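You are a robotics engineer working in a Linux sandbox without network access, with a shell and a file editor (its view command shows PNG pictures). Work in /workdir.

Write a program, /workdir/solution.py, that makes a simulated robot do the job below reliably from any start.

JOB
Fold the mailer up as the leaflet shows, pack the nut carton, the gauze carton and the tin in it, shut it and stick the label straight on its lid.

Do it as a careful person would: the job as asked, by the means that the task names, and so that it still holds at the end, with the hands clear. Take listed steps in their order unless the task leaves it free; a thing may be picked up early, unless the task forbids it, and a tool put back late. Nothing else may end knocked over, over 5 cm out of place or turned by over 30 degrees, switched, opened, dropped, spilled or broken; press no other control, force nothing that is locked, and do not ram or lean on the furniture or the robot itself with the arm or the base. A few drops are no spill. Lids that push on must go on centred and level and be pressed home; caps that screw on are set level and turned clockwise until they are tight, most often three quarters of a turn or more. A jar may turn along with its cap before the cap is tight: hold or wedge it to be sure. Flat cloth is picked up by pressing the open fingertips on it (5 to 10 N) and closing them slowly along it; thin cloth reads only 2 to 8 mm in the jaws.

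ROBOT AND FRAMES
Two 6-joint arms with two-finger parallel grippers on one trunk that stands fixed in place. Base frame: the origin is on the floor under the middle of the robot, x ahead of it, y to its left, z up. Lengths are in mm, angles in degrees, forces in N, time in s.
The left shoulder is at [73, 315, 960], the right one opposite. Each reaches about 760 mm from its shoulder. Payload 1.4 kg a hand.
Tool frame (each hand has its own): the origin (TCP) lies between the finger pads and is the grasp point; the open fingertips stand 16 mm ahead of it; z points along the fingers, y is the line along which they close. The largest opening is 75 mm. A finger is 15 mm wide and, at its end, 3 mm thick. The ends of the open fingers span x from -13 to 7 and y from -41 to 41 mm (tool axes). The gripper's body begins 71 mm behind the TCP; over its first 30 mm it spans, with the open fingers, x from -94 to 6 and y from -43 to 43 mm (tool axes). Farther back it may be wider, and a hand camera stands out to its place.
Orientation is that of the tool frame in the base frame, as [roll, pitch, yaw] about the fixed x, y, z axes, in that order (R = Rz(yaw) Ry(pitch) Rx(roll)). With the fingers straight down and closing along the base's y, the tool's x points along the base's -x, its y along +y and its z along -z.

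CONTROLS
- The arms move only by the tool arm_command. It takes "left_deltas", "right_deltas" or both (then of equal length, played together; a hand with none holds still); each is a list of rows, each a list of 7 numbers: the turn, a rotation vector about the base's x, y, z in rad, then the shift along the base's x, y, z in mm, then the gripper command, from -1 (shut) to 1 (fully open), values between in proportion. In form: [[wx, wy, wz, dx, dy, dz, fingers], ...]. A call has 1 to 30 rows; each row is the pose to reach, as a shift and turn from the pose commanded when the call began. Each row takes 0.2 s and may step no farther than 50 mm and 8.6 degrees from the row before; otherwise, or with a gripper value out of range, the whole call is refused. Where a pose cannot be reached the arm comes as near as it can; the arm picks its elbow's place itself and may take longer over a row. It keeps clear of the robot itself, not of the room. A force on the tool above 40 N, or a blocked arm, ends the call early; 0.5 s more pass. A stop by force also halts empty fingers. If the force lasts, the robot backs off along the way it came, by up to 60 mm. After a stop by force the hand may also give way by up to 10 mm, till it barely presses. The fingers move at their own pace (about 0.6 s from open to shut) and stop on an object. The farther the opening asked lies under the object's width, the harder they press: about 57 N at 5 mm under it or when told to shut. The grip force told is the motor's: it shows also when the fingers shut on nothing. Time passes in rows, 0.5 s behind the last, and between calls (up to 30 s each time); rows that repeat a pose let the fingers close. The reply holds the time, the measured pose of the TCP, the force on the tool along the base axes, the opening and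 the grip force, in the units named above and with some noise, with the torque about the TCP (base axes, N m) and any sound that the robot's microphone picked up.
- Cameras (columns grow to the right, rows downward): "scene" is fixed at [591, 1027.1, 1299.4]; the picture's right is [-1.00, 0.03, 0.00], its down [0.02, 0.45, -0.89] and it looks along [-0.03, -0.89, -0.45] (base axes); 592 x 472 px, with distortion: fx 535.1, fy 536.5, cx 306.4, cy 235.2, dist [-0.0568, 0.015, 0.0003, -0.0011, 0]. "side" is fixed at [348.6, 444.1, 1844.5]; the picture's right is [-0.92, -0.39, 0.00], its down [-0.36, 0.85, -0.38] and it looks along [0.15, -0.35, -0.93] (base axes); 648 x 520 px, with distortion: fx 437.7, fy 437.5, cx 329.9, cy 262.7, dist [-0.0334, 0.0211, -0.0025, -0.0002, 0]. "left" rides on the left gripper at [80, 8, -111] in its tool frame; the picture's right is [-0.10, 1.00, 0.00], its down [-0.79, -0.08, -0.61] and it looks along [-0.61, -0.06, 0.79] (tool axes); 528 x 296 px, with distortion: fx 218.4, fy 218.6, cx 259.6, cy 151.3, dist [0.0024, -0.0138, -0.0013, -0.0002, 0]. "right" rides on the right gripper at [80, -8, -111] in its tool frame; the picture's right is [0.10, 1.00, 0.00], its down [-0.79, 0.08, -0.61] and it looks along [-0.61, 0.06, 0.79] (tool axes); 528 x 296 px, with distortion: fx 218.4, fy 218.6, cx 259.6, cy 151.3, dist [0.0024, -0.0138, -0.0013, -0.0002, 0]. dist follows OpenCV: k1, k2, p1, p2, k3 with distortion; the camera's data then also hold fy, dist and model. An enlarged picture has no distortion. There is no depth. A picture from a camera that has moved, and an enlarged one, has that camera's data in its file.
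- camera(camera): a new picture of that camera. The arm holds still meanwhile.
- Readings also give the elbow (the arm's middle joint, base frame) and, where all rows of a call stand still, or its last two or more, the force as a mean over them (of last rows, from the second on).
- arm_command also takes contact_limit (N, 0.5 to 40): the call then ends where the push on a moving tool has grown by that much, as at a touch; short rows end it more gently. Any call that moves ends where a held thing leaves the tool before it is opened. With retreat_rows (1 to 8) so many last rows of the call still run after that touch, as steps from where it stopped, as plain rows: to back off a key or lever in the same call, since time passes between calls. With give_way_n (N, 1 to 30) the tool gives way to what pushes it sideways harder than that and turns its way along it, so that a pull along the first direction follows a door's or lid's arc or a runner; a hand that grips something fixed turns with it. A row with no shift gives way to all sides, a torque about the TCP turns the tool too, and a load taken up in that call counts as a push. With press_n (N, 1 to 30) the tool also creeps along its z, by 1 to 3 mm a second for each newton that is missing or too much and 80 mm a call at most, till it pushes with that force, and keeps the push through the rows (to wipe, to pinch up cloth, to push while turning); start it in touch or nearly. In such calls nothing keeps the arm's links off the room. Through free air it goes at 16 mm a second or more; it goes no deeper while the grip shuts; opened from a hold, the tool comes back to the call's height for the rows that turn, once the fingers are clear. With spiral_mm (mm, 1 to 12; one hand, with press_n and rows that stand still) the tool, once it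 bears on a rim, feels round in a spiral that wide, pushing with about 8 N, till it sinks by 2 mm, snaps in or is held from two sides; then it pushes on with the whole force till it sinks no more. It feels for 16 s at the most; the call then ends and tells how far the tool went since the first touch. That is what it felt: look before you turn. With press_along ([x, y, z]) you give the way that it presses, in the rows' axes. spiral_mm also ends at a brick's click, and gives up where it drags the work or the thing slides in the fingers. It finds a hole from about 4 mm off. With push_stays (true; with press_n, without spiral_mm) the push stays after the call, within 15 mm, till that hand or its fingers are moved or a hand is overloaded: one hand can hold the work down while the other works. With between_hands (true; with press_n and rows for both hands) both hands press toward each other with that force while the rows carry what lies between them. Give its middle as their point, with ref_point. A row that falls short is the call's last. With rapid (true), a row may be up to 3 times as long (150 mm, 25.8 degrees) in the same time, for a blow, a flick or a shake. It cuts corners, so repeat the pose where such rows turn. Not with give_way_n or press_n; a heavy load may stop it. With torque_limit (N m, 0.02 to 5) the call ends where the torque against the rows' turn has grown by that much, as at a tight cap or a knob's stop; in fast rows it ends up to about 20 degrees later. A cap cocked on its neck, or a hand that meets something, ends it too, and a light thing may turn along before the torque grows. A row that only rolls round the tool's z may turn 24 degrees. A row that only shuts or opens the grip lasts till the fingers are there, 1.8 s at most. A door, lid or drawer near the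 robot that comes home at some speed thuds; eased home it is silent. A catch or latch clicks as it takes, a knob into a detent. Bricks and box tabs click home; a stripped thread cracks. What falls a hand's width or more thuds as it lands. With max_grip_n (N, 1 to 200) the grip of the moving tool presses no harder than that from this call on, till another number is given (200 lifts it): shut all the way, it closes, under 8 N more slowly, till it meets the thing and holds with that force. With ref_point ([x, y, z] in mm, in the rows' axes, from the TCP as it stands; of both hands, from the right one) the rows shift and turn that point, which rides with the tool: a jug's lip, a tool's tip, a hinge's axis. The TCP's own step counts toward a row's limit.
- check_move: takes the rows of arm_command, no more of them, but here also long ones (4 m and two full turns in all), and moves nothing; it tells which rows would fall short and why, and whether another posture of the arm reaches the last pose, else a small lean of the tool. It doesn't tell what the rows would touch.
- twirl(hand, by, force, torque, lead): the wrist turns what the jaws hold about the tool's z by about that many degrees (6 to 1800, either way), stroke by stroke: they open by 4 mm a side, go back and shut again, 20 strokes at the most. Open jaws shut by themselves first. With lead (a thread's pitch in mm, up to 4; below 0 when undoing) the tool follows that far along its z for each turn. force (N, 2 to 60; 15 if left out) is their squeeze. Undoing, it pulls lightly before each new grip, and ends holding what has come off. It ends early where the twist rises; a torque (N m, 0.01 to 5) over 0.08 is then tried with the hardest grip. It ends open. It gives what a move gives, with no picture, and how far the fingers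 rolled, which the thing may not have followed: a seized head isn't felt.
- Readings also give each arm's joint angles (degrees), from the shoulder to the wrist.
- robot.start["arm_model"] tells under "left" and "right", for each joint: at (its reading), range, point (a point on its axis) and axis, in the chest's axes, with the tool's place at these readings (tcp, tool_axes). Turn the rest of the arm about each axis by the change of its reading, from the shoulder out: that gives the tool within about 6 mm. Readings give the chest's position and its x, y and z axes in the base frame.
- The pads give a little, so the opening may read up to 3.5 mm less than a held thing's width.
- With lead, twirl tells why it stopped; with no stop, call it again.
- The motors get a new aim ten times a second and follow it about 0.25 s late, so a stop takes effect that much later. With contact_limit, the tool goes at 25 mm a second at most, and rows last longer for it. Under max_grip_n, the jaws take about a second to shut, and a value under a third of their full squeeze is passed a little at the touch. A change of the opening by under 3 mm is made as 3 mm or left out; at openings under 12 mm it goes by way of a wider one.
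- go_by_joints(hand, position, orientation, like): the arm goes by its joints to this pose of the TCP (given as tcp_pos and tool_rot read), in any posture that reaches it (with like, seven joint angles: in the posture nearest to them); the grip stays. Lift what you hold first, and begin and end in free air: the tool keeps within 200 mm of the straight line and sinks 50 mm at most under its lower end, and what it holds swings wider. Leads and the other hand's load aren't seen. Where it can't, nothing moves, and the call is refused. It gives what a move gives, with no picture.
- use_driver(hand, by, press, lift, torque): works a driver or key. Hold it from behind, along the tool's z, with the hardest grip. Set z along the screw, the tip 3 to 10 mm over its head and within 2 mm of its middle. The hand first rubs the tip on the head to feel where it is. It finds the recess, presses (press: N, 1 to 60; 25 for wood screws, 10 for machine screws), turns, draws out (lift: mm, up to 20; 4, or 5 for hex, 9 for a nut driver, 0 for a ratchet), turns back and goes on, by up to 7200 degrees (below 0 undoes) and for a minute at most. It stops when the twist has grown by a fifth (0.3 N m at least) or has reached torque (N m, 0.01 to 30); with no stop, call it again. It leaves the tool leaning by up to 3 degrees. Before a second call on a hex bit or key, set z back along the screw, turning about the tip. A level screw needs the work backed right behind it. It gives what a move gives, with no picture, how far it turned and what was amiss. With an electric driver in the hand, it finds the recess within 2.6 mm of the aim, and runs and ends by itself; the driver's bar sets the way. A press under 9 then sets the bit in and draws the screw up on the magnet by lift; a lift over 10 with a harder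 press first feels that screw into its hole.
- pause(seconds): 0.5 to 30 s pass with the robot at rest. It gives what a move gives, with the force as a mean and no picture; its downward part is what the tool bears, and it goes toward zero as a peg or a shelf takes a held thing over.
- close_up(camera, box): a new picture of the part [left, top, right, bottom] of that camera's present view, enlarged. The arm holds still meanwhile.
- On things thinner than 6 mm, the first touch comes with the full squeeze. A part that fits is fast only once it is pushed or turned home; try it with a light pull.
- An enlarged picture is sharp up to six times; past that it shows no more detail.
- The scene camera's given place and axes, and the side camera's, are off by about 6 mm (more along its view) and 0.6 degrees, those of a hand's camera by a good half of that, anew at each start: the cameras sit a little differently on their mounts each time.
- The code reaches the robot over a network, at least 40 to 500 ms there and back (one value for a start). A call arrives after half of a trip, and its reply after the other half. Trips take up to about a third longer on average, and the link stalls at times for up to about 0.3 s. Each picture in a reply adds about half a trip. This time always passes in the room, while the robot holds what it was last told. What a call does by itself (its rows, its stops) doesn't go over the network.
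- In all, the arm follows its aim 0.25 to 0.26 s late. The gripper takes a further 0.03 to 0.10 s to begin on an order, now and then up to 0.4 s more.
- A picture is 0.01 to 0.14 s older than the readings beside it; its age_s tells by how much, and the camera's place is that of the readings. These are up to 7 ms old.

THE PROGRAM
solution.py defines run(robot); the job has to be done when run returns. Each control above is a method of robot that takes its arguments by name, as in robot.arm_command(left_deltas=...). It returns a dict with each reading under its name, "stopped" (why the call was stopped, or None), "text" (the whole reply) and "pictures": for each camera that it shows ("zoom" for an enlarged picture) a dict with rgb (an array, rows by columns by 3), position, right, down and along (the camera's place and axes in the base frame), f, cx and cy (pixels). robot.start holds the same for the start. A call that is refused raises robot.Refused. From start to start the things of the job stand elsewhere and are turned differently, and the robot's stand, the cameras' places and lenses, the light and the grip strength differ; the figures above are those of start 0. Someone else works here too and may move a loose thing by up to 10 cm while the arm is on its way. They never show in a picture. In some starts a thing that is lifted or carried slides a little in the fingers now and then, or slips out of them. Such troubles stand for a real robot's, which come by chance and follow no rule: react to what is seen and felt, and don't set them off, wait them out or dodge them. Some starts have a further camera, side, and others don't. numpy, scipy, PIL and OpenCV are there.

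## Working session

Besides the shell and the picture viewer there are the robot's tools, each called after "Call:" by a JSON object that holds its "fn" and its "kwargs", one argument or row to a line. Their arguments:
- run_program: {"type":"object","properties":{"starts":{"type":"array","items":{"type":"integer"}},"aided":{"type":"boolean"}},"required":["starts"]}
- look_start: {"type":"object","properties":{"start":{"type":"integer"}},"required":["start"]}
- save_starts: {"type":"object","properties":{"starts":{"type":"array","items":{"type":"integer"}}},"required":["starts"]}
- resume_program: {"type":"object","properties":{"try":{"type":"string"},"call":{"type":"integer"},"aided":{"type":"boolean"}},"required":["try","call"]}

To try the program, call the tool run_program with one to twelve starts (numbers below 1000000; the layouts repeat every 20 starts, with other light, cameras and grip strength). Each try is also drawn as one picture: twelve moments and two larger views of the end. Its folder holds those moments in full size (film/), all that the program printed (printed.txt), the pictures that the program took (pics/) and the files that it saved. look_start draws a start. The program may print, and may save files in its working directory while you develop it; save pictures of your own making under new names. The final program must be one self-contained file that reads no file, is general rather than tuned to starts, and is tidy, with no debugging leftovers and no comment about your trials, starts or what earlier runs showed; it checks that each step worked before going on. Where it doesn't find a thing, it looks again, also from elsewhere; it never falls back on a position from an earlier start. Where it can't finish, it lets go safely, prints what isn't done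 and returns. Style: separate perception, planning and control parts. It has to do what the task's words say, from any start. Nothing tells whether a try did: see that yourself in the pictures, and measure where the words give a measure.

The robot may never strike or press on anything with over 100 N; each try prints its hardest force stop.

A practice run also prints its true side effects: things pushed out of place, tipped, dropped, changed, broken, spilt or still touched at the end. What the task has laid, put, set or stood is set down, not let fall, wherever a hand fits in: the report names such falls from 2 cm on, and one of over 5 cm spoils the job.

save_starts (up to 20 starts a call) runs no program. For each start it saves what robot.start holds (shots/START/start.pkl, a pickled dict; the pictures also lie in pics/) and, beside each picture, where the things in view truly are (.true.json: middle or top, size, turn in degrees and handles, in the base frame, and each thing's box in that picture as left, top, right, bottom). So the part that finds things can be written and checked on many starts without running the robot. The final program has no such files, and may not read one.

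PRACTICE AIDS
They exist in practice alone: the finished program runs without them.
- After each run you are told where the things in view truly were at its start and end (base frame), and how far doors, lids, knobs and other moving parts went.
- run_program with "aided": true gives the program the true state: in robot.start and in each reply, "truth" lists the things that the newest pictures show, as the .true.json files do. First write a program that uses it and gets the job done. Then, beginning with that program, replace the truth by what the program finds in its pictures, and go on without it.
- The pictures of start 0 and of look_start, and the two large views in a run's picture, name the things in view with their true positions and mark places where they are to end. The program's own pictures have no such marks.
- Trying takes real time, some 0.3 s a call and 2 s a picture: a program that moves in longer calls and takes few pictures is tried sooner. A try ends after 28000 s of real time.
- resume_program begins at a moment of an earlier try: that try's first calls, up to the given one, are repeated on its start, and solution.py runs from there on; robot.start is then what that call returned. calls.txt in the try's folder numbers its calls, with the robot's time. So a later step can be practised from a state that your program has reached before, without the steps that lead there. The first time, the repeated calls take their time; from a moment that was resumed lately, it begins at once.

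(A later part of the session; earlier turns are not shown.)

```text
truly, at the start (base frame, mm): mailer middle [449.0, 13.0, 741.0], turned -106.0 degrees; nut carton middle [471.0, 382.0, 758.0], turned 101.0 degrees; mailer inside top [453.0, 12.0, 743.0], turned -106.0 degrees; gauze carton middle [398.0, 367.0, 758.0], turned 101.0 degrees; tin middle [321.0, 352.0, 758.0], turned 101.0 degrees; label middle [483.0, -355.0, 815.0], turned -129.0 degrees; order parts board middle [398.0, 367.0, 745.0], turned 101.0 degrees; mailer left front ear middle [395.0, 143.0, 741.0], turned to -0.0 degrees (shut 90.0, open 0.0); label feeder middle [514.0, -380.0, 777.0], turned -129.0 degrees; mailer left inner wall middle [506.0, 206.0, 741.0], turned to 0.0 degrees (shut 90.0, open 0.0); mailer left wall top middle [495.0, 170.0, 741.0], turned to 0.0 degrees (shut 90.0, open 0.0); mailer left outer wall middle [484.0, 132.0, 741.0], turned to -0.0 degrees (shut 90.0, open 0.0); mailer front wall middle [363.0, 39.0, 741.0], turned to 0.0 degrees (shut 90.0, open 0.0); mailer right inner wall middle [392.0, -180.0, 741.0], turned to 0.0 degrees (shut 90.0, open 0.0); mailer right wall top middle [403.0, -143.0, 741.0], turned to 0.0 degrees (shut 90.0, open 0.0); mailer left back ear middle [564.0, 93.0, 741.0], turned to 0.0 degrees (shut 90.0, open 0.0)
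truly, at the end (base frame, mm): mailer middle [395.0, 1.0, 741.0], turned -79.0 degrees; nut carton middle [390.0, 33.0, 751.0], turned 10.0 degrees; mailer inside top [398.0, 2.0, 743.0], turned -79.0 degrees; gauze carton middle [429.0, -20.0, 751.0], turned 101.0 degrees; tin middle [383.0, -28.0, 751.0], turned 83.0 degrees; label middle [396.0, -15.0, 812.0], turned -79.0 degrees; mailer left wall top middle [379.0, 85.0, 813.0], turned to 80.3 degrees (shut 90.0, open 0.0); mailer lid middle [395.0, 1.0, 810.0], turned to 91.5 degrees (shut 90.0, open 0.0); mailer left lid wing middle [382.0, 78.0, 784.0], turned to 89.2 degrees (shut 90.0, open 0.0); mailer left inner wall middle [380.0, 81.0, 779.0], turned to 99.0 degrees (shut 90.0, open 0.0); mailer left outer wall middle [378.0, 88.0, 777.0], turned to 89.7 degrees (shut 90.0, open 0.0); mailer left back ear middle [408.0, 90.0, 775.0], turned to 89.5 degrees (shut 90.0, open 0.0); mailer left front ear middle [349.0, 79.0, 776.0], turned to 89.5 degrees (shut 90.0, open 0.0); mailer back wall middle [447.0, 11.0, 777.0], turned to 91.0 degrees (shut 90.0, open 0.0); mailer right wall top middle [410.0, -82.0, 813.0], turned to 86.6 degrees (shut 90.0, open 0.0); mailer tuck flap middle [344.0, -8.0, 776.0], turned to 88.2 degrees (shut 90.0, open 0.0)
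truly, parts that move: mailer left front ear turns from 90 (shut) to 0 (open) degrees: -0 at the start, -23.4 to 158.6 on the way, 89.5 at the end; mailer left inner wall turns from 90 (shut) to 0 (open) degrees: 0 at the start, -3.2 to 110.8 on the way, 99 at the end; mailer left wall top turns from 90 (shut) to 0 (open) degrees: 0 at the start, -1.9 to 98.6 on the way, 80.3 at the end; mailer left outer wall turns from 90 (shut) to 0 (open) degrees: -0 at the start, -0 to 90.4 on the way, 89.7 at the end; mailer front wall turns from 90 (shut) to 0 (open) degrees: 0 at the start, 0 to 145.1 on the way, 89.3 at the end; mailer right inner wall turns from 90 (shut) to 0 (open) degrees: 0 at the start, -4.6 to 100.2 on the way, 92.8 at the end; mailer right wall top turns from 90 (shut) to 0 (open) degrees: 0 at the start, -3.2 to 98.2 on the way, 86.6 at the end; mailer left back ear turns from 90 (shut) to 0 (open) degrees: 0 at the start, -1.3 to 142.9 on the way, 89.5 at the end

start 113: the program ran to its end; ended at 1796 s after 758 calls; force stops 0; side effects: none; picture: runs/094_start113/film.png
truly, at the start (base frame, mm): mailer middle [458.0, 24.0, 741.0], turned -61.0 degrees; nut carton middle [506.0, 436.0, 758.0], turned 112.0 degrees; mailer inside top [462.0, 26.0, 743.0], turned -61.0 degrees; gauze carton middle [436.0, 408.0, 758.0], turned 112.0 degrees; tin middle [364.0, 379.0, 758.0], turned 112.0 degrees; label middle [426.0, -348.0, 815.0], turned -91.0 degrees; label feeder middle [466.0, -349.0, 777.0], turned -91.0 degrees; order parts board middle [436.0, 408.0, 745.0], turned 112.0 degrees; mailer right front ear middle [433.0, -114.0, 741.0], turned to -0.0 degrees (shut 90.0, open 0.0); mailer right inner wall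 middle [555.0, -152.0, 741.0], turned to 0.0 degrees (shut 90.0, open 0.0); mailer right wall top middle [536.0, -119.0, 741.0], turned to 0.0 degrees (shut 90.0, open 0.0)
truly, at the end (base frame, mm): mailer middle [400.0, 3.0, 741.0], turned -78.0 degrees; nut carton middle [394.0, 34.0, 751.0], turned 11.0 degrees; gauze carton middle [433.0, -18.0, 751.0], turned 102.0 degrees; tin middle [387.0, -27.0, 751.0], turned 124.0 degrees; label middle [404.0, -14.0, 813.0], turned -80.0 degrees; mailer lid middle [400.0, 3.0, 810.0], turned to 91.5 degrees (shut 90.0, open 0.0); mailer left wall top middle [382.0, 87.0, 813.0], turned to 86.3 degrees (shut 90.0, open 0.0); mailer left lid wing middle [385.0, 79.0, 784.0], turned to 89.2 degrees (shut 90.0, open 0.0); mailer left inner wall middle [383.0, 83.0, 778.0], turned to 93.1 degrees (shut 90.0, open 0.0); mailer left outer wall middle [381.0, 90.0, 777.0], turned to 89.6 degrees (shut 90.0, open 0.0); mailer left front ear middle [352.0, 80.0, 776.0], turned to 89.5 degrees (shut 90.0, open 0.0); mailer left back ear middle [411.0, 93.0, 775.0], turned to 89.5 degrees (shut 90.0, open 0.0); mailer back wall middle [452.0, 14.0, 777.0], turned to 91.1 degrees (shut 90.0, open 0.0); mailer right wall top middle [417.0, -80.0, 813.0], turned to 89.6 degrees (shut 90.0, open 0.0); mailer tuck flap middle [349.0, -7.0, 776.0], turned to 88.2 degrees (shut 90.0, open 0.0); mailer front wall middle [346.0, -8.0, 777.0], turned to 89.3 degrees (shut 90.0, open 0.0)
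truly, parts that move: mailer right front ear turns from 90 (shut) to 0 (open) degrees: -0 at the start, -21.4 to 147.2 on the way, 89.5 at the end; mailer right inner wall turns from 90 (shut) to 0 (open) degrees: 0 at the start, -3.2 to 99.2 on the way, 89.9 at the end; mailer right wall top turns from 90 (shut) to 0 (open) degrees: 0 at the start, -1.9 to 99.2 on the way, 89.6 at the end; mailer front wall turns from 90 (shut) to 0 (open) degrees: 0 at the start, 0 to 144.3 on the way, 89.3 at the end; mailer left front ear turns from 90 (shut) to 0 (open) degrees: -0 at the start, -21.4 to 154.8 on the way, 89.5 at the end; mailer left inner wall turns from 90 (shut) to 0 (open) degrees: 0 at the start, -1.9 to 110.9 on the way, 93.1 at the end; mailer left wall top turns from 90 (shut) to 0 (open) degrees: 0 at the start, -0.7 to 98.4 on the way, 86.3 at the end; mailer left outer wall turns from 90 (shut) to 0 (open) degrees: -0 at the start, -0 to 90.1 on the way, 89.6 at the end

start 114: the program ran to its end; ended at 1820 s after 748 calls; force stops 0; side effects: none; picture: runs/094_start114/film.png
truly, at the start (base frame, mm): mailer middle [462.0, -72.0, 741.0], turned -140.0 degrees; nut carton middle [371.0, 340.0, 758.0], turned -70.0 degrees; mailer inside top [465.0, -75.0, 743.0], turned -140.0 degrees; gauze carton middle [441.0, 366.0, 758.0], turned -70.0 degrees; tin middle [514.0, 393.0, 758.0], turned -70.0 degrees; label middle [442.0, -372.0, 815.0], turned -105.0 degrees; mailer right front ear middle [322.0, -75.0, 741.0], turned to -0.0 degrees (shut 90.0, open 0.0); mailer right outer wall middle [367.0, -152.0, 741.0], turned to -0.0 degrees (shut 90.0, open 0.0); mailer right wall top middle [338.0, -177.0, 741.0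], turned to 0.0 degrees (shut 90.0, open 0.0); mailer right inner wall middle [308.0, -201.0, 741.0], turned to 0.0 degrees (shut 90.0, open 0.0); mailer front wall middle [405.0, -4.0, 741.0], turned to 0.0 degrees (shut 90.0, open 0.0); mailer left front ear middle [489.0, 66.0, 741.0], turned to -0.0 degrees (shut 90.0, open 0.0); mailer right back ear middle [436.0, -209.0, 741.0], turned to 0.0 degrees (shut 90.0, open 0.0); order parts board middle [441.0, 366.0, 745.0], turned -70.0 degrees; mailer back wall middle [520.0, -141.0, 741.0], turned to -0.0 degrees (shut 90.0, open 0.0); mailer right lid wing middle [497.0, -274.0, 741.0], turned to 0.0 degrees (shut 90.0, open 0.0)
truly, at the end (base frame, mm): mailer middle [401.0, 8.0, 741.0], turned -77.0 degrees; nut carton middle [393.0, 40.0, 751.0], turned 13.0 degrees; mailer inside top [405.0, 9.0, 743.0], turned -77.0 degrees; gauze carton middle [436.0, -12.0, 751.0], turned -77.0 degrees; tin middle [391.0, -22.0, 751.0], turned -57.0 degrees; label middle [401.0, -9.0, 812.0], turned -76.0 degrees; mailer lid middle [401.0, 8.0, 810.0], turned to 91.4 degrees (shut 90.0, open 0.0); mailer left wall top middle [382.0, 91.0, 813.0], turned to 89.3 degrees (shut 90.0, open 0.0); mailer left lid wing middle [386.0, 84.0, 784.0], turned to 89.2 degrees (shut 90.0, open 0.0); mailer front wall middle [348.0, -4.0, 777.0], turned to 89.3 degrees (shut 90.0, open 0.0); mailer tuck flap middle [351.0, -3.0, 776.0], turned to 88.2 degrees (shut 90.0, open 0.0); mailer right wall top middle [420.0, -75.0, 813.0], turned to 81.6 degrees (shut 90.0, open 0.0); mailer left inner wall middle [383.0, 87.0, 778.0], turned to 90.1 degrees (shut 90.0, open 0.0); mailer left front ear middle [353.0, 84.0, 776.0], turned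 to 89.5 degrees (shut 90.0, open 0.0); mailer left outer wall middle [382.0, 94.0, 777.0], turned to 89.6 degrees (shut 90.0, open 0.0); mailer back wall middle [453.0, 20.0, 777.0], turned to 91.1 degrees (shut 90.0, open 0.0)
truly, parts that move: mailer right front ear turns from 90 (shut) to 0 (open) degrees: -0 at the start, -21.7 to 146.6 on the way, 89.5 at the end; mailer right outer wall turns from 90 (shut) to 0 (open) degrees: -0 at the start, -0 to 90.4 on the way, 89.7 at the end; mailer right wall top turns from 90 (shut) to 0 (open) degrees: 0 at the start, -1.7 to 99.5 on the way, 81.6 at the end; mailer right inner wall turns from 90 (shut) to 0 (open) degrees: 0 at the start, -3 to 107.9 on the way, 97.8 at the end; mailer front wall turns from 90 (shut) to 0 (open) degrees: 0 at the start, -0.1 to 144.4 on the way, 89.3 at the end; mailer left front ear turns from 90 (shut) to 0 (open) degrees: -0 at the start, -21.7 to 152.4 on the way, 89.5 at the end; mailer right back ear turns from 90 (shut) to 0 (open) degrees: 0 at the start, -4.6 to 151.4 on the way, 89.5 at the end; mailer back wall turns from 90 (shut) to 0 (open) degrees: -0 at the start, -0 to 101.7 on the way, 91.1 at the end

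start 116: the program ran to its end; ended at 1952 s after 747 calls; force stops 0; side effects: none; picture: runs/094_start116/film.png
truly, at the start (base frame, mm): mailer middle [486.0, 11.0, 741.0], turned -138.0 degrees; nut carton middle [409.0, 307.0, 758.0], turned -18.0 degrees; mailer inside top [488.0, 8.0, 743.0], turned -138.0 degrees; gauze carton middle [432.0, 378.0, 758.0], turned -18.0 degrees; tin middle [456.0, 453.0, 758.0], turned -18.0 degrees; label middle [506.0, -354.0, 815.0], turned -57.0 degrees; order parts board middle [432.0, 378.0, 745.0], turned -18.0 degrees; mailer front wall middle [426.0, 77.0, 741.0], turned to 0.0 degrees (shut 90.0, open 0.0); mailer left front ear middle [509.0, 149.0, 741.0], turned to -0.0 degrees (shut 90.0, open 0.0); label feeder middle [540.0, -332.0, 777.0], turned -57.0 degrees; mailer right front ear middle [346.0, 4.0, 741.0], turned to -0.0 degrees (shut 90.0, open 0.0); mailer right inner wall middle [335.0, -123.0, 741.0], turned to 0.0 degrees (shut 90.0, open 0.0); mailer left outer wall middle [578.0, 93.0, 741.0], turned to -0.0 degrees (shut 90.0, open 0.0); mailer right wall top middle [364.0, -97.0, 741.0], turned to 0.0 degrees (shut 90.0, open 0.0); mailer right lid wing middle [526.0, -190.0, 741.0], turned to 0.0 degrees (shut 90.0, open 0.0); mailer left wall top middle [607.0, 119.0, 741.0], turned to 0.0 degrees (shut 90.0, open 0.0)
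truly, at the end (base frame, mm): mailer middle [402.0, 5.0, 741.0], turned -78.0 degrees; nut carton middle [393.0, 36.0, 751.0], turned 12.0 degrees; mailer inside top [406.0, 6.0, 743.0], turned -78.0 degrees; gauze carton middle [435.0, -16.0, 751.0], turned -76.0 degrees; tin middle [389.0, -26.0, 751.0], turned -6.0 degrees; label middle [409.0, -11.0, 813.0], turned -78.0 degrees; mailer lid middle [402.0, 5.0, 810.0], turned to 91.5 degrees (shut 90.0, open 0.0); mailer left wall top middle [384.0, 88.0, 812.0], turned to 94.0 degrees (shut 90.0, open 0.0); mailer left lid wing middle [387.0, 81.0, 784.0], turned to 89.2 degrees (shut 90.0, open 0.0); mailer front wall middle [348.0, -6.0, 777.0], turned to 89.3 degrees (shut 90.0, open 0.0); mailer tuck flap middle [351.0, -6.0, 776.0], turned to 88.2 degrees (shut 90.0, open 0.0); mailer right wall top middle [419.0, -78.0, 813.0], turned to 82.7 degrees (shut 90.0, open 0.0); mailer left inner wall middle [385.0, 85.0, 777.0], turned to 85.4 degrees (shut 90.0, open 0.0); mailer left front ear middle [354.0, 82.0, 776.0], turned to 89.5 degrees (shut 90.0, open 0.0); mailer left outer wall middle [383.0, 92.0, 777.0], turned to 89.6 degrees (shut 90.0, open 0.0); mailer left back ear middle [413.0, 94.0, 775.0], turned to 89.5 degrees (shut 90.0, open 0.0)
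truly, parts that move: mailer front wall turns from 90 (shut) to 0 (open) degrees: 0 at the start, -0.7 to 145.7 on the way, 89.3 at the end; mailer left front ear turns from 90 (shut) to 0 (open) degrees: -0 at the start, -25.2 to 148.9 on the way, 89.5 at the end; mailer right front ear turns from 90 (shut) to 0 (open) degrees: -0 at the start, -25.2 to 152.2 on the way, 89.5 at the end; mailer right inner wall turns from 90 (shut) to 0 (open) degrees: 0 at the start, -2.9 to 110.7 on the way, 96.6 at the end; mailer left outer wall turns from 90 (shut) to 0 (open) degrees: -0 at the start, -0 to 90.2 on the way, 89.6 at the end; mailer right wall top turns from 90 (shut) to 0 (open) degrees: 0 at the start, -1.8 to 97.9 on the way, 82.7 at the end; mailer right lid wing turns from 90 (shut) to 0 (open) degrees: 0 at the start, 0 to 146 on the way, 89.2 at the end; mailer left wall top turns from 90 (shut) to 0 (open) degrees: 0 at the start, 0 to 97.8 on the way, 94 at the end

start 119: the program ran to its end; ended at 1788 s after 707 calls; force stops 0; side effects: none; picture: runs/094_start119/film.png
truly, at the start (base frame, mm): mailer middle [398.0, 65.0, 741.0], turned -92.0 degrees; nut carton middle [451.0, 369.0, 758.0], turned 88.0 degrees; mailer inside top [402.0, 65.0, 743.0], turned -92.0 degrees; gauze carton middle [376.0, 371.0, 758.0], turned 88.0 degrees; tin middle [298.0, 374.0, 758.0], turned 88.0 degrees; label middle [437.0, -221.0, 815.0], turned -116.0 degrees; mailer right front ear middle [306.0, -41.0, 741.0], turned to -0.0 degrees (shut 90.0, open 0.0); mailer front wall middle [308.0, 68.0, 741.0], turned to 0.0 degrees (shut 90.0, open 0.0); mailer right outer wall middle [394.0, -59.0, 741.0], turned to -0.0 degrees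 (shut 90.0, open 0.0); mailer right wall top middle [392.0, -98.0, 741.0], turned to 0.0 degrees (shut 90.0, open 0.0); mailer right inner wall middle [391.0, -136.0, 741.0], turned to 0.0 degrees (shut 90.0, open 0.0); mailer left front ear middle [313.0, 177.0, 741.0], turned to -0.0 degrees (shut 90.0, open 0.0); mailer left inner wall middle [404.0, 266.0, 741.0], turned to 0.0 degrees (shut 90.0, open 0.0); mailer left wall top middle [403.0, 228.0, 741.0], turned to 0.0 degrees (shut 90.0, open 0.0); order parts board middle [376.0, 371.0, 745.0], turned 88.0 degrees; mailer right back ear middle [482.0, -47.0, 741.0], turned to 0.0 degrees (shut 90.0, open 0.0)
truly, at the end (base frame, mm): mailer middle [406.0, 8.0, 741.0], turned -78.0 degrees; nut carton middle [400.0, 39.0, 751.0], turned 13.0 degrees; mailer inside top [410.0, 9.0, 743.0], turned -78.0 degrees; gauze carton middle [439.0, -12.0, 751.0], turned 102.0 degrees; tin middle [394.0, -23.0, 751.0], turned 41.0 degrees; label middle [410.0, -7.0, 812.0], turned -77.0 degrees; mailer left wall top middle [388.0, 91.0, 813.0], turned to 80.2 degrees (shut 90.0, open 0.0); mailer lid middle [406.0, 8.0, 810.0], turned to 91.4 degrees (shut 90.0, open 0.0); mailer left lid wing middle [391.0, 84.0, 784.0], turned to 89.2 degrees (shut 90.0, open 0.0); mailer left inner wall middle [389.0, 87.0, 779.0], turned to 99.1 degrees (shut 90.0, open 0.0); mailer left outer wall middle [387.0, 94.0, 777.0], turned to 89.7 degrees (shut 90.0, open 0.0); mailer left back ear middle [417.0, 97.0, 775.0], turned to 89.5 degrees (shut 90.0, open 0.0); mailer left front ear middle [358.0, 85.0, 776.0], turned to 89.5 degrees (shut 90.0, open 0.0); mailer back wall middle [458.0, 19.0, 777.0], turned to 91.1 degrees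 (shut 90.0, open 0.0); mailer right wall top middle [424.0, -75.0, 813.0], turned to 85.4 degrees (shut 90.0, open 0.0); mailer tuck flap middle [356.0, -3.0, 776.0], turned to 88.2 degrees (shut 90.0, open 0.0)
truly, parts that move: mailer right front ear turns from 90 (shut) to 0 (open) degrees: -0 at the start, -27.2 to 152.3 on the way, 89.5 at the end; mailer front wall turns from 90 (shut) to 0 (open) degrees: 0 at the start, 0 to 146.4 on the way, 89.3 at the end; mailer right outer wall turns from 90 (shut) to 0 (open) degrees: -0 at the start, -0.1 to 90.4 on the way, 89.6 at the end; mailer right wall top turns from 90 (shut) to 0 (open) degrees: 0 at the start, -2.3 to 99.2 on the way, 85.4 at the end; mailer right inner wall turns from 90 (shut) to 0 (open) degrees: 0 at the start, -3.7 to 99.7 on the way, 94 at the end; mailer left front ear turns from 90 (shut) to 0 (open) degrees: -0 at the start, -27.2 to 146.5 on the way, 89.5 at the end; mailer left inner wall turns from 90 (shut) to 0 (open) degrees: 0 at the start, -0.6 to 110 on the way, 99.1 at the end; mailer left wall top turns from 90 (shut) to 0 (open) degrees: 0 at the start, 0 to 98.5 on the way, 80.2 at the end

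start 109: the program ran to its end; ended at 1683 s after 729 calls; force stops 0; side effects: none; picture: runs/094_start109/film.png
truly, at the start (base frame, mm): mailer middle [467.0, -21.0, 741.0], turned -86.0 degrees; nut carton middle [589.0, 272.0, 758.0], turned 78.0 degrees; mailer inside top [471.0, -20.0, 743.0], turned -86.0 degrees; gauze carton middle [516.0, 288.0, 758.0], turned 78.0 degrees; tin middle [440.0, 304.0, 758.0], turned 78.0 degrees; label middle [479.0, -454.0, 815.0], turned -62.0 degrees; mailer front wall middle [379.0, -28.0, 741.0], turned to 0.0 degrees (shut 90.0, open 0.0); mailer right front ear middle [388.0, -136.0, 741.0], turned to -0.0 degrees (shut 90.0, open 0.0); mailer left front ear middle [371.0, 81.0, 741.0], turned to -0.0 degrees (shut 90.0, open 0.0); mailer right outer wall middle [477.0, -144.0, 741.0], turned to -0.0 degrees (shut 90.0, open 0.0); mailer right wall top middle [480.0, -183.0, 741.0], turned to 0.0 degrees (shut 90.0, open 0.0); mailer right inner wall middle [483.0, -221.0, 741.0], turned to 0.0 degrees (shut 90.0, open 0.0); mailer left outer wall middle [458.0, 103.0, 741.0], turned to -0.0 degrees (shut 90.0, open 0.0); mailer back wall middle [557.0, -14.0, 741.0], turned to -0.0 degrees (shut 90.0, open 0.0); mailer right back ear middle [564.0, -123.0, 741.0], turned to 0.0 degrees (shut 90.0, open 0.0); mailer left wall top middle [455.0, 142.0, 741.0], turned to 0.0 degrees (shut 90.0, open 0.0)
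truly, at the end (base frame, mm): mailer middle [391.0, 5.0, 741.0], turned -79.0 degrees; nut carton middle [385.0, 35.0, 751.0], turned 6.0 degrees; mailer inside top [395.0, 6.0, 743.0], turned -79.0 degrees; gauze carton middle [424.0, -16.0, 751.0], turned 100.0 degrees; tin middle [378.0, -26.0, 751.0], turned 90.0 degrees; label middle [396.0, -12.0, 813.0], turned -79.0 degrees; mailer lid middle [392.0, 5.0, 810.0], turned to 91.5 degrees (shut 90.0, open 0.0); mailer left wall top middle [376.0, 89.0, 813.0], turned to 80.5 degrees (shut 90.0, open 0.0); mailer left lid wing middle [379.0, 81.0, 784.0], turned to 89.2 degrees (shut 90.0, open 0.0); mailer front wall middle [338.0, -5.0, 777.0], turned to 89.3 degrees (shut 90.0, open 0.0); mailer tuck flap middle [341.0, -5.0, 776.0], turned to 88.2 degrees (shut 90.0, open 0.0); mailer left inner wall middle [376.0, 85.0, 779.0], turned to 98.8 degrees (shut 90.0, open 0.0); mailer left front ear middle [346.0, 83.0, 776.0], turned to 89.5 degrees (shut 90.0, open 0.0); mailer right wall top middle [407.0, -79.0, 812.0], turned to 93.9 degrees (shut 90.0, open 0.0); mailer left outer wall middle [375.0, 92.0, 777.0], turned to 89.7 degrees (shut 90.0, open 0.0); mailer left back ear middle [405.0, 94.0, 775.0], turned to 89.5 degrees (shut 90.0, open 0.0)
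truly, parts that move: mailer front wall turns from 90 (shut) to 0 (open) degrees: 0 at the start, 0 to 145.9 on the way, 89.3 at the end; mailer right front ear turns from 90 (shut) to 0 (open) degrees: -0 at the start, -25.7 to 146.7 on the way, 89.5 at the end; mailer left front ear turns from 90 (shut) to 0 (open) degrees: -0 at the start, -25.7 to 160 on the way, 89.5 at the end; mailer right outer wall turns from 90 (shut) to 0 (open) degrees: -0 at the start, -0 to 90.4 on the way, 89.6 at the end; mailer right wall top turns from 90 (shut) to 0 (open) degrees: 0 at the start, -2.8 to 99.7 on the way, 93.9 at the end; mailer right inner wall turns from 90 (shut) to 0 (open) degrees: 0 at the start, -4.3 to 111.3 on the way, 85.6 at the end; mailer left outer wall turns from 90 (shut) to 0 (open) degrees: -0 at the start, -0 to 90.4 on the way, 89.7 at the end; mailer back wall turns from 90 (shut) to 0 (open) degrees: -0 at the start, -0 to 91.1 on the way, 91.1 at the end
```

```bash
cd /workdir && cp -r src tools/src_094; for n in front_earL front_earR; do echo $n; for f in runs/094_*/log.txt; do grep -h "^$n" $f | head -3 | python3 -c "
import sys,re
o=[]
for l in sys.stdin:
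    e=re.search(r' e\[(.*?)\]',l).group(1).split();F=re.search(r'F\[(.*?)\]',l).group(1).split()
    o.append('e%3.0f,%3.0f F%3.0f,%3.0f,%3.0f %-8s'%(float(e[0]),float(e[1]),*map(float,F),' '.join(re.findall(r'\b(?:fe[LR])=-?\d+',l))[:8]))
print('$f'[14:17],' | '.join(o))"; done | awk 'NR%2==0'; done; grep 'FAILED\|ERR' runs/094*/log.txt | sed -E 's/ ERR (t|i|fe|be)[LR]=[0-9]+\/(8[0-9]|9[0-9])//g' | grep 'FAILED\|ERR' | cut -c15-17,26-150; grep -h '^palm' runs/094_start107/log.txt | cut -c1-130; grep -i 'stop\|force' runs/094_start107/printed.txt | head
```

```text
front_earL
101 e -0,  6 F -0, -5, -0 feL=11   | e  2,  5 F -1, -1,  2 feL=75   | e  6,  4 F -2,  4, -1 feL=143 
103 e -1, -1 F -2, -5,  1 feL=20   | e  1, 12 F -3, -5,  3 feL=76   | e  2,  1 F -4, -2,  2 feL=141 
107 e -1,  4 F -0, -5,  1 feL=13   | e  3, 11 F -1, -2,  3 feL=69   | e  6,  5 F -2,  5, -2 feL=143 
110 e  0, -1 F -2, -5,  1 feL=20   | e  1, 11 F -4, -5,  2 feL=82   | e  4, -1 F -0,  4, -1 feL=137 
114 e -0,  1 F -2, -4,  2 feL=20   | e  1, 13 F -3, -6,  2 feL=80   | e  3,  4 F -1,  4, -1 feL=145 
119 e -4,  2 F  2, -5,  1 feL=14   | e  2,  3 F -2, -3,  1 feL=65   | e  4,  1 F -1,  1,  1 feL=130 
front_earR
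101 e -2,  4 F -3,  2, -1 feR=14   | e -4,  6 F  1,  3, -0 feR=59   | e -8,  4 F  1,  4, -3 feR=137 
103 e -0,  3 F -0, -1,  3 feR=18   | e-10, 11 F  4, -3,  1 feR=46   | e -7,  1 F  3, -2,  1 feR=131 
107 e -0,  4 F -0, -3,  2 feR=14   | e-10, 11 F  4, -3,  1 feR=39   | e -7, -1 F  3, -2,  2 feR=132 
110 e -0,  2 F  1, -2,  3 feR=15   | e -6,  8 F  1,  3,  0 feR=52   | e -1, -3 F  3, -1,  1 feR=137 
114 e  4,  3 F  1, -5,  2 feR=17   | e -4,  8 F  4, -4,  2 feR=60   | e -6,  2 F  0,  1,  2 feR=129 
119 e  1, -0 F  4, -6,  2 feR=18   | e -6, 14 F -1,  2, -0 feR=43   | e -3, -1 F  5, -2,  2 feR=132 
100:look35 fit 0.53 1s [398.   6. -78.] | [ 2. -1.] -1 ERR lid=-6/-1
100:look37 fit 0.47 7s [397.   5. -77.] lid=49 | [ 2. -1.] 0 ERR wR=88/93
100:   FAILED the label has been moved
101:look29 fit 0.57 1s [402.   6. -78.] lid=-6 tuck=3 wL=87 | [-1. -4.] -1 ERR lid=-6/-2
101:look34 fit 0.57 2s [405.   8. -77.] | [ 1. -2.] 0 ERR lid=86/92
102:   FAILED the gauze carton has been moved
102:look33 fit 0.56 1s [400.   8. -78.] | [-1.  2.] 0 ERR lid=-6/-1
102:   FAILED the label has been moved
103:look34 fit 0.56 0s [404.   7. -78.] wR=84 | [ 2. -2.] 1 ERR wR=84/88
103:look41 fit 0.33 20s [401.   4. -80.] lid=73 tuck=94 | [ 3. -2.] 0 ERR tuck=94/88 ERR lid=73/92
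106:look5 fit 0.62 10s [390. -63. -89.] tilt=23 F=60 feR=5 | [ 1. -0.] 0 ERR feR=5/0
106:   FAILED the mailer has been moved
106:   FAILED the tin has been moved
106:   FAILED the label has been moved
107:   FAILED stopped in row 8 (left hand): the force on the tool passed its limit at 40 N (the readings are from after the stop
107:look15 fit 0.58 7s [359. -11. -95.] feL=98 oL=90 tL=87 iL=101 | [-1.  0.] 0 ERR tL=87/77
107:look16 fit 0.61 2s [360. -12. -95.] tL=84 | [-0.  0.] 0 ERR tL=84/77
107:   FAILED the label has been moved
109:look30 fit 0.57 0s [399.   9. -77.] wR=82 | [ 0. -1.] 0 ERR wR=82/88
109:look34 fit 0.49 6s [399.   9. -77.] lid=50 wL=94 | [-0. -1.] 0 ERR wR=88/95
110:look27 fit 0.54 1s [398.   8. -78.] wR=85 | [ 0. -1.] 1 ERR F=94/90
110:   FAILED the label has been moved
113:   FAILED the label has been moved
114:   FAILED the label has been moved
116:   FAILED the mailer has been moved
119:   FAILED the label has been moved
palm 2 9.5 6.9 l[-83.1 16.4 20.3] e[-1.7 -6.1 -6.9] F[-2. -1. 11.] M[3. 9. 1.] -0 0 iL=100 tL=81
palm 2 9.5 4.1 r[82.2 16.6 18.5] e[2.6 -6.3 -5. ] F[1. 0. 7.] M[2. 9. 1.] 0 0 iR=99 tR=81
```

View /workdir/runs/094_start116/film.png

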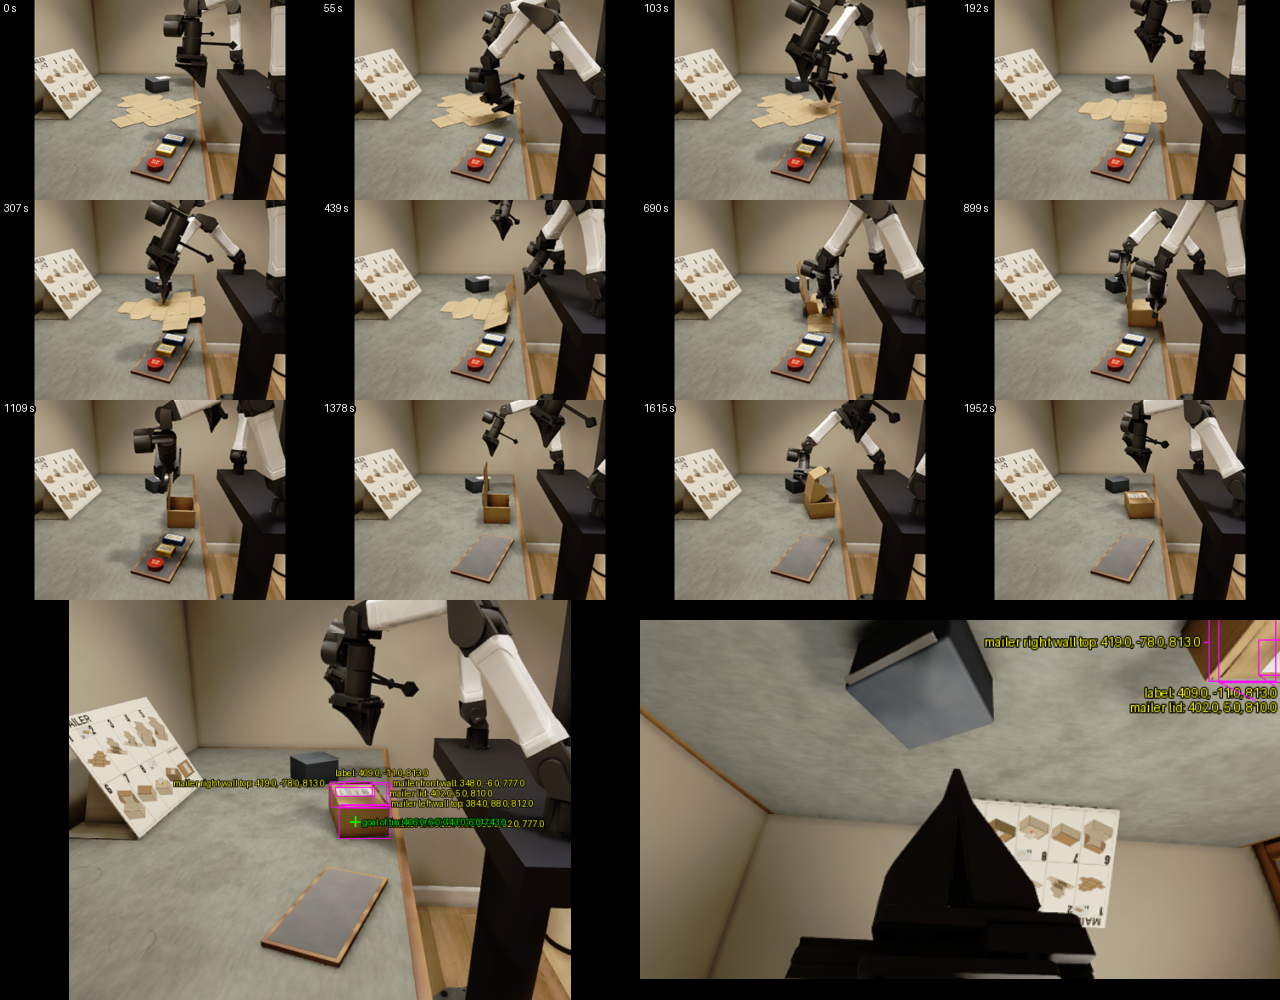

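```bash
cd /workdir && for f in runs/094*/log.txt; do echo "${f:14:3}: $(sed -n '/== stick_label/,$p' $f | grep 'seen \|located\|shows' | sed -E 's/array|peeled|label|located//g' | tr -s ' ' | tr '\n' ' ' | cut -c1-200)"; done; ./lg.sh 094_start107 look14 look17 | cut -c1-140; ./lg.sh 094_start103 look39 | cut -c1-120 | head -14
```

```text
100:  [-3.9 3.8 0. ] 0  seen [ 2. 12. 0.] 0.43  [-3.4 3.4 0. ] 0  seen [-0. 13.5 0. ] 0.47  shows (([18., 3.]), -1) 0.8 
101:  [-1.4 -2.2 0. ] 0  seen [0. 9. 0.] 0.41  shows (([18. , 4.5]), -3) 0.82 
102:  [-3.5 -1.6 0. ] 0  seen [-0.5 17. 0. ] 0.38  [-4. -1.6 0. ] 0  seen [ 0. 18.5 0. ] 0.35  shows (([20. , 1.5]), -2) 0.83 
103:  [-1.9 0.9 0. ] 0  seen [ 0. -2.5 0. ] 0.65  shows (([17.5, -2.5]), 0) 0.9 
106:  [-4.4 -0.5 0. ] 1  seen [-0. 20. 0.] 0.38  [-4.5 1.5 0. ] 1  seen [-1. 12. 0.] 0.43  shows (([20. , 5.5]), -2) 0.81 
107:  [-2.9 -0.9 0. ] 0  seen [ 1.5 18. 0. ] 0.36  [-2.9 -0.9 0. ] 0  seen [ 1.5 20.5 0. ] 0.33  shows (([19., 2.]), -3) 0.8 
109:  [-0.8 6.1 0. ] 0  seen [ 0.5 -0. 0. ] 0.52  shows (([19., 2.]), 0) 0.71 
110:  [-6.3 1.6 0. ] 2  seen [-6.5 14. 0. ] 0.32  [-7.3 3.5 0. ] 2  seen [-5. 11.5 0. ] 0.34  shows (([18., -2.]), 0) 0.88 
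113:  [-1.8 5.5 0. ] 1  seen [ 1. 11.5 0. ] 0.42  [-1.8 5.5 0. ] 1  seen [ 1. 11. 0.] 0.42  shows (([18.5, -0.5]), -2) 0.84 
114:  [-1.2 -2.5 0. ] -1  seen [ 2. 16.5 0. ] 0.4  [-1.1 -2. 0. ] -1  seen [ 1.5 13. 0. ] 0.41  shows (([17. , -4.5]), 0) 0.7 
116:  [-4.1 -2.1 0. ] 0  seen [ 1. -3.5 0. ] 0.52  shows (([18.5, 3. ]), 0) 0.74 
119:  [-3.8 -0.2 0. ] 0  seen [-6. 17.5 0. ] 0.28  [-4.9 2.1 0. ] 1  seen [-6.5 20. 0. ] 0.25  shows (([16.5, -0.5]), 0) 0.86 
look14 fit 0.60 1s [359. -12. -94.] B=90 | [-1.  1.] 0
roll l[-76.4 9.7 24.8] e[-8.4 0.6 -0.8] F[0. -4. 2.] M[3. 9. 2.] 0 0 iL=59 oL=89 beL=90 tL=98 feL=89 B=89 F=86
   ! stopped in row 8 (left hand): the held thing left the tool
   ! stopped in row 3 (left hand): the held thing left the tool
pinch 8.9 17.8 l[-84.5 19.7 40.8] e[-0.3 -9.4 -10.8] F[-0. -1. -2.] M[3. 9. 4.] -1 2 iL=110 tL=70 B=91
   ! stopped in row 8 (left hand): the force on the tool passed its limit at 40 N (the readings are from after the stop)
   FAILED stopped in row 8 (left hand): the force on the tool passed its limit at 40 N (the readings are from after the stop); the commanded
   ! stopped in row 2 (left hand): the held thing left the tool
   ! stopped in row 1 (left hand): the held thing left the tool
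look15 fit 0.58 7s [359. -11. -95.] feL=98 oL=90 tL=87 iL=101 | [-1.  0.] 0 ERR tL=87/77
grip 2.4 r[61.4 55.5 153.7] e[-0.8 0.6 0.2] F[-0. 3. 0.] M[2. 9. 2.] -0 0 B=89 tL=77
look16 fit 0.61 2s [360. -12. -95.] tL=84 | [-0.  0.] 0 ERR tL=84/77
roll l[-84.3 8.9 23. ] e[-0.5 1.4 1. ] F[-2. -3. 1.] M[3. 9. 2.] -0 0 iL=102
pinch 9.5 6.5 l[-84.2 14.3 35. ] e[-0.6 -4. -5. ] F[-0. -1. -4.] M[3. 9. 2.] -0 0
   ! heard: click, click
palm 2 9.5 6.9 l[-83.1 16.4 20.3] e[-1.7 -6.1 -6.9] F[-2. -1. 11.] M[3. 9. 1.] -0 0 iL=100 tL=81
   ! stopped in row 3 (left hand): the held thing left the tool
look17 fit 0.62 1s [359. -12. -95.] feL=90 beL=90 iL=98 | [-1.  0.] -1
look39 fit 0.60 5s [399.   6. -80.] lid=88 tuck=86 wL=90 | [ 1. -0.] 0
look40 fit 0.33 11s [401.   7. -80.] lid=74 tuck=93 | [2. 0.] 0
look41 fit 0.33 20s [401.   4. -80.] lid=73 tuck=94 | [ 3. -2.] 0 ERR tuck=94/88 ERR lid=73/92
look42 fit 0.57 6s [400.   5. -80.] lid=88 tuck=87 | [ 2. -1.] 0
== stick_label 2911s cpu 161s
   located label [-1.9  0.9  0. ] 0
   seen [ 0.  -2.5  0. ] 0.65
   label [6.1 3.5] -6.0 0.64
look43 fit 0.57 1s [400.   7. -80.] | [2. 1.] 0
pressing l[13.4 -20.8 70. ] e[1.6 -1.2 1. ] F[2. 2. 13.] M[1. -4. 1.] 0 0 lid=92 tuck=88
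pressing l[13.7 31.9 71.6] e[1.3 2.1 -0.6] F[2. 1. 14.] M[1. -4. 1.] 0 0
pressing l[14.1 6.5 71. ] e[0.9 -0.5 -0. ] F[3. 4. 15.] M[1. -4. 1.] 0 0
look44 fit 0.59 1s [399.   7. -80.] | [1. 1.] 0
   shows peeled label (array([17.5, -2.5]), 0) 0.9
```

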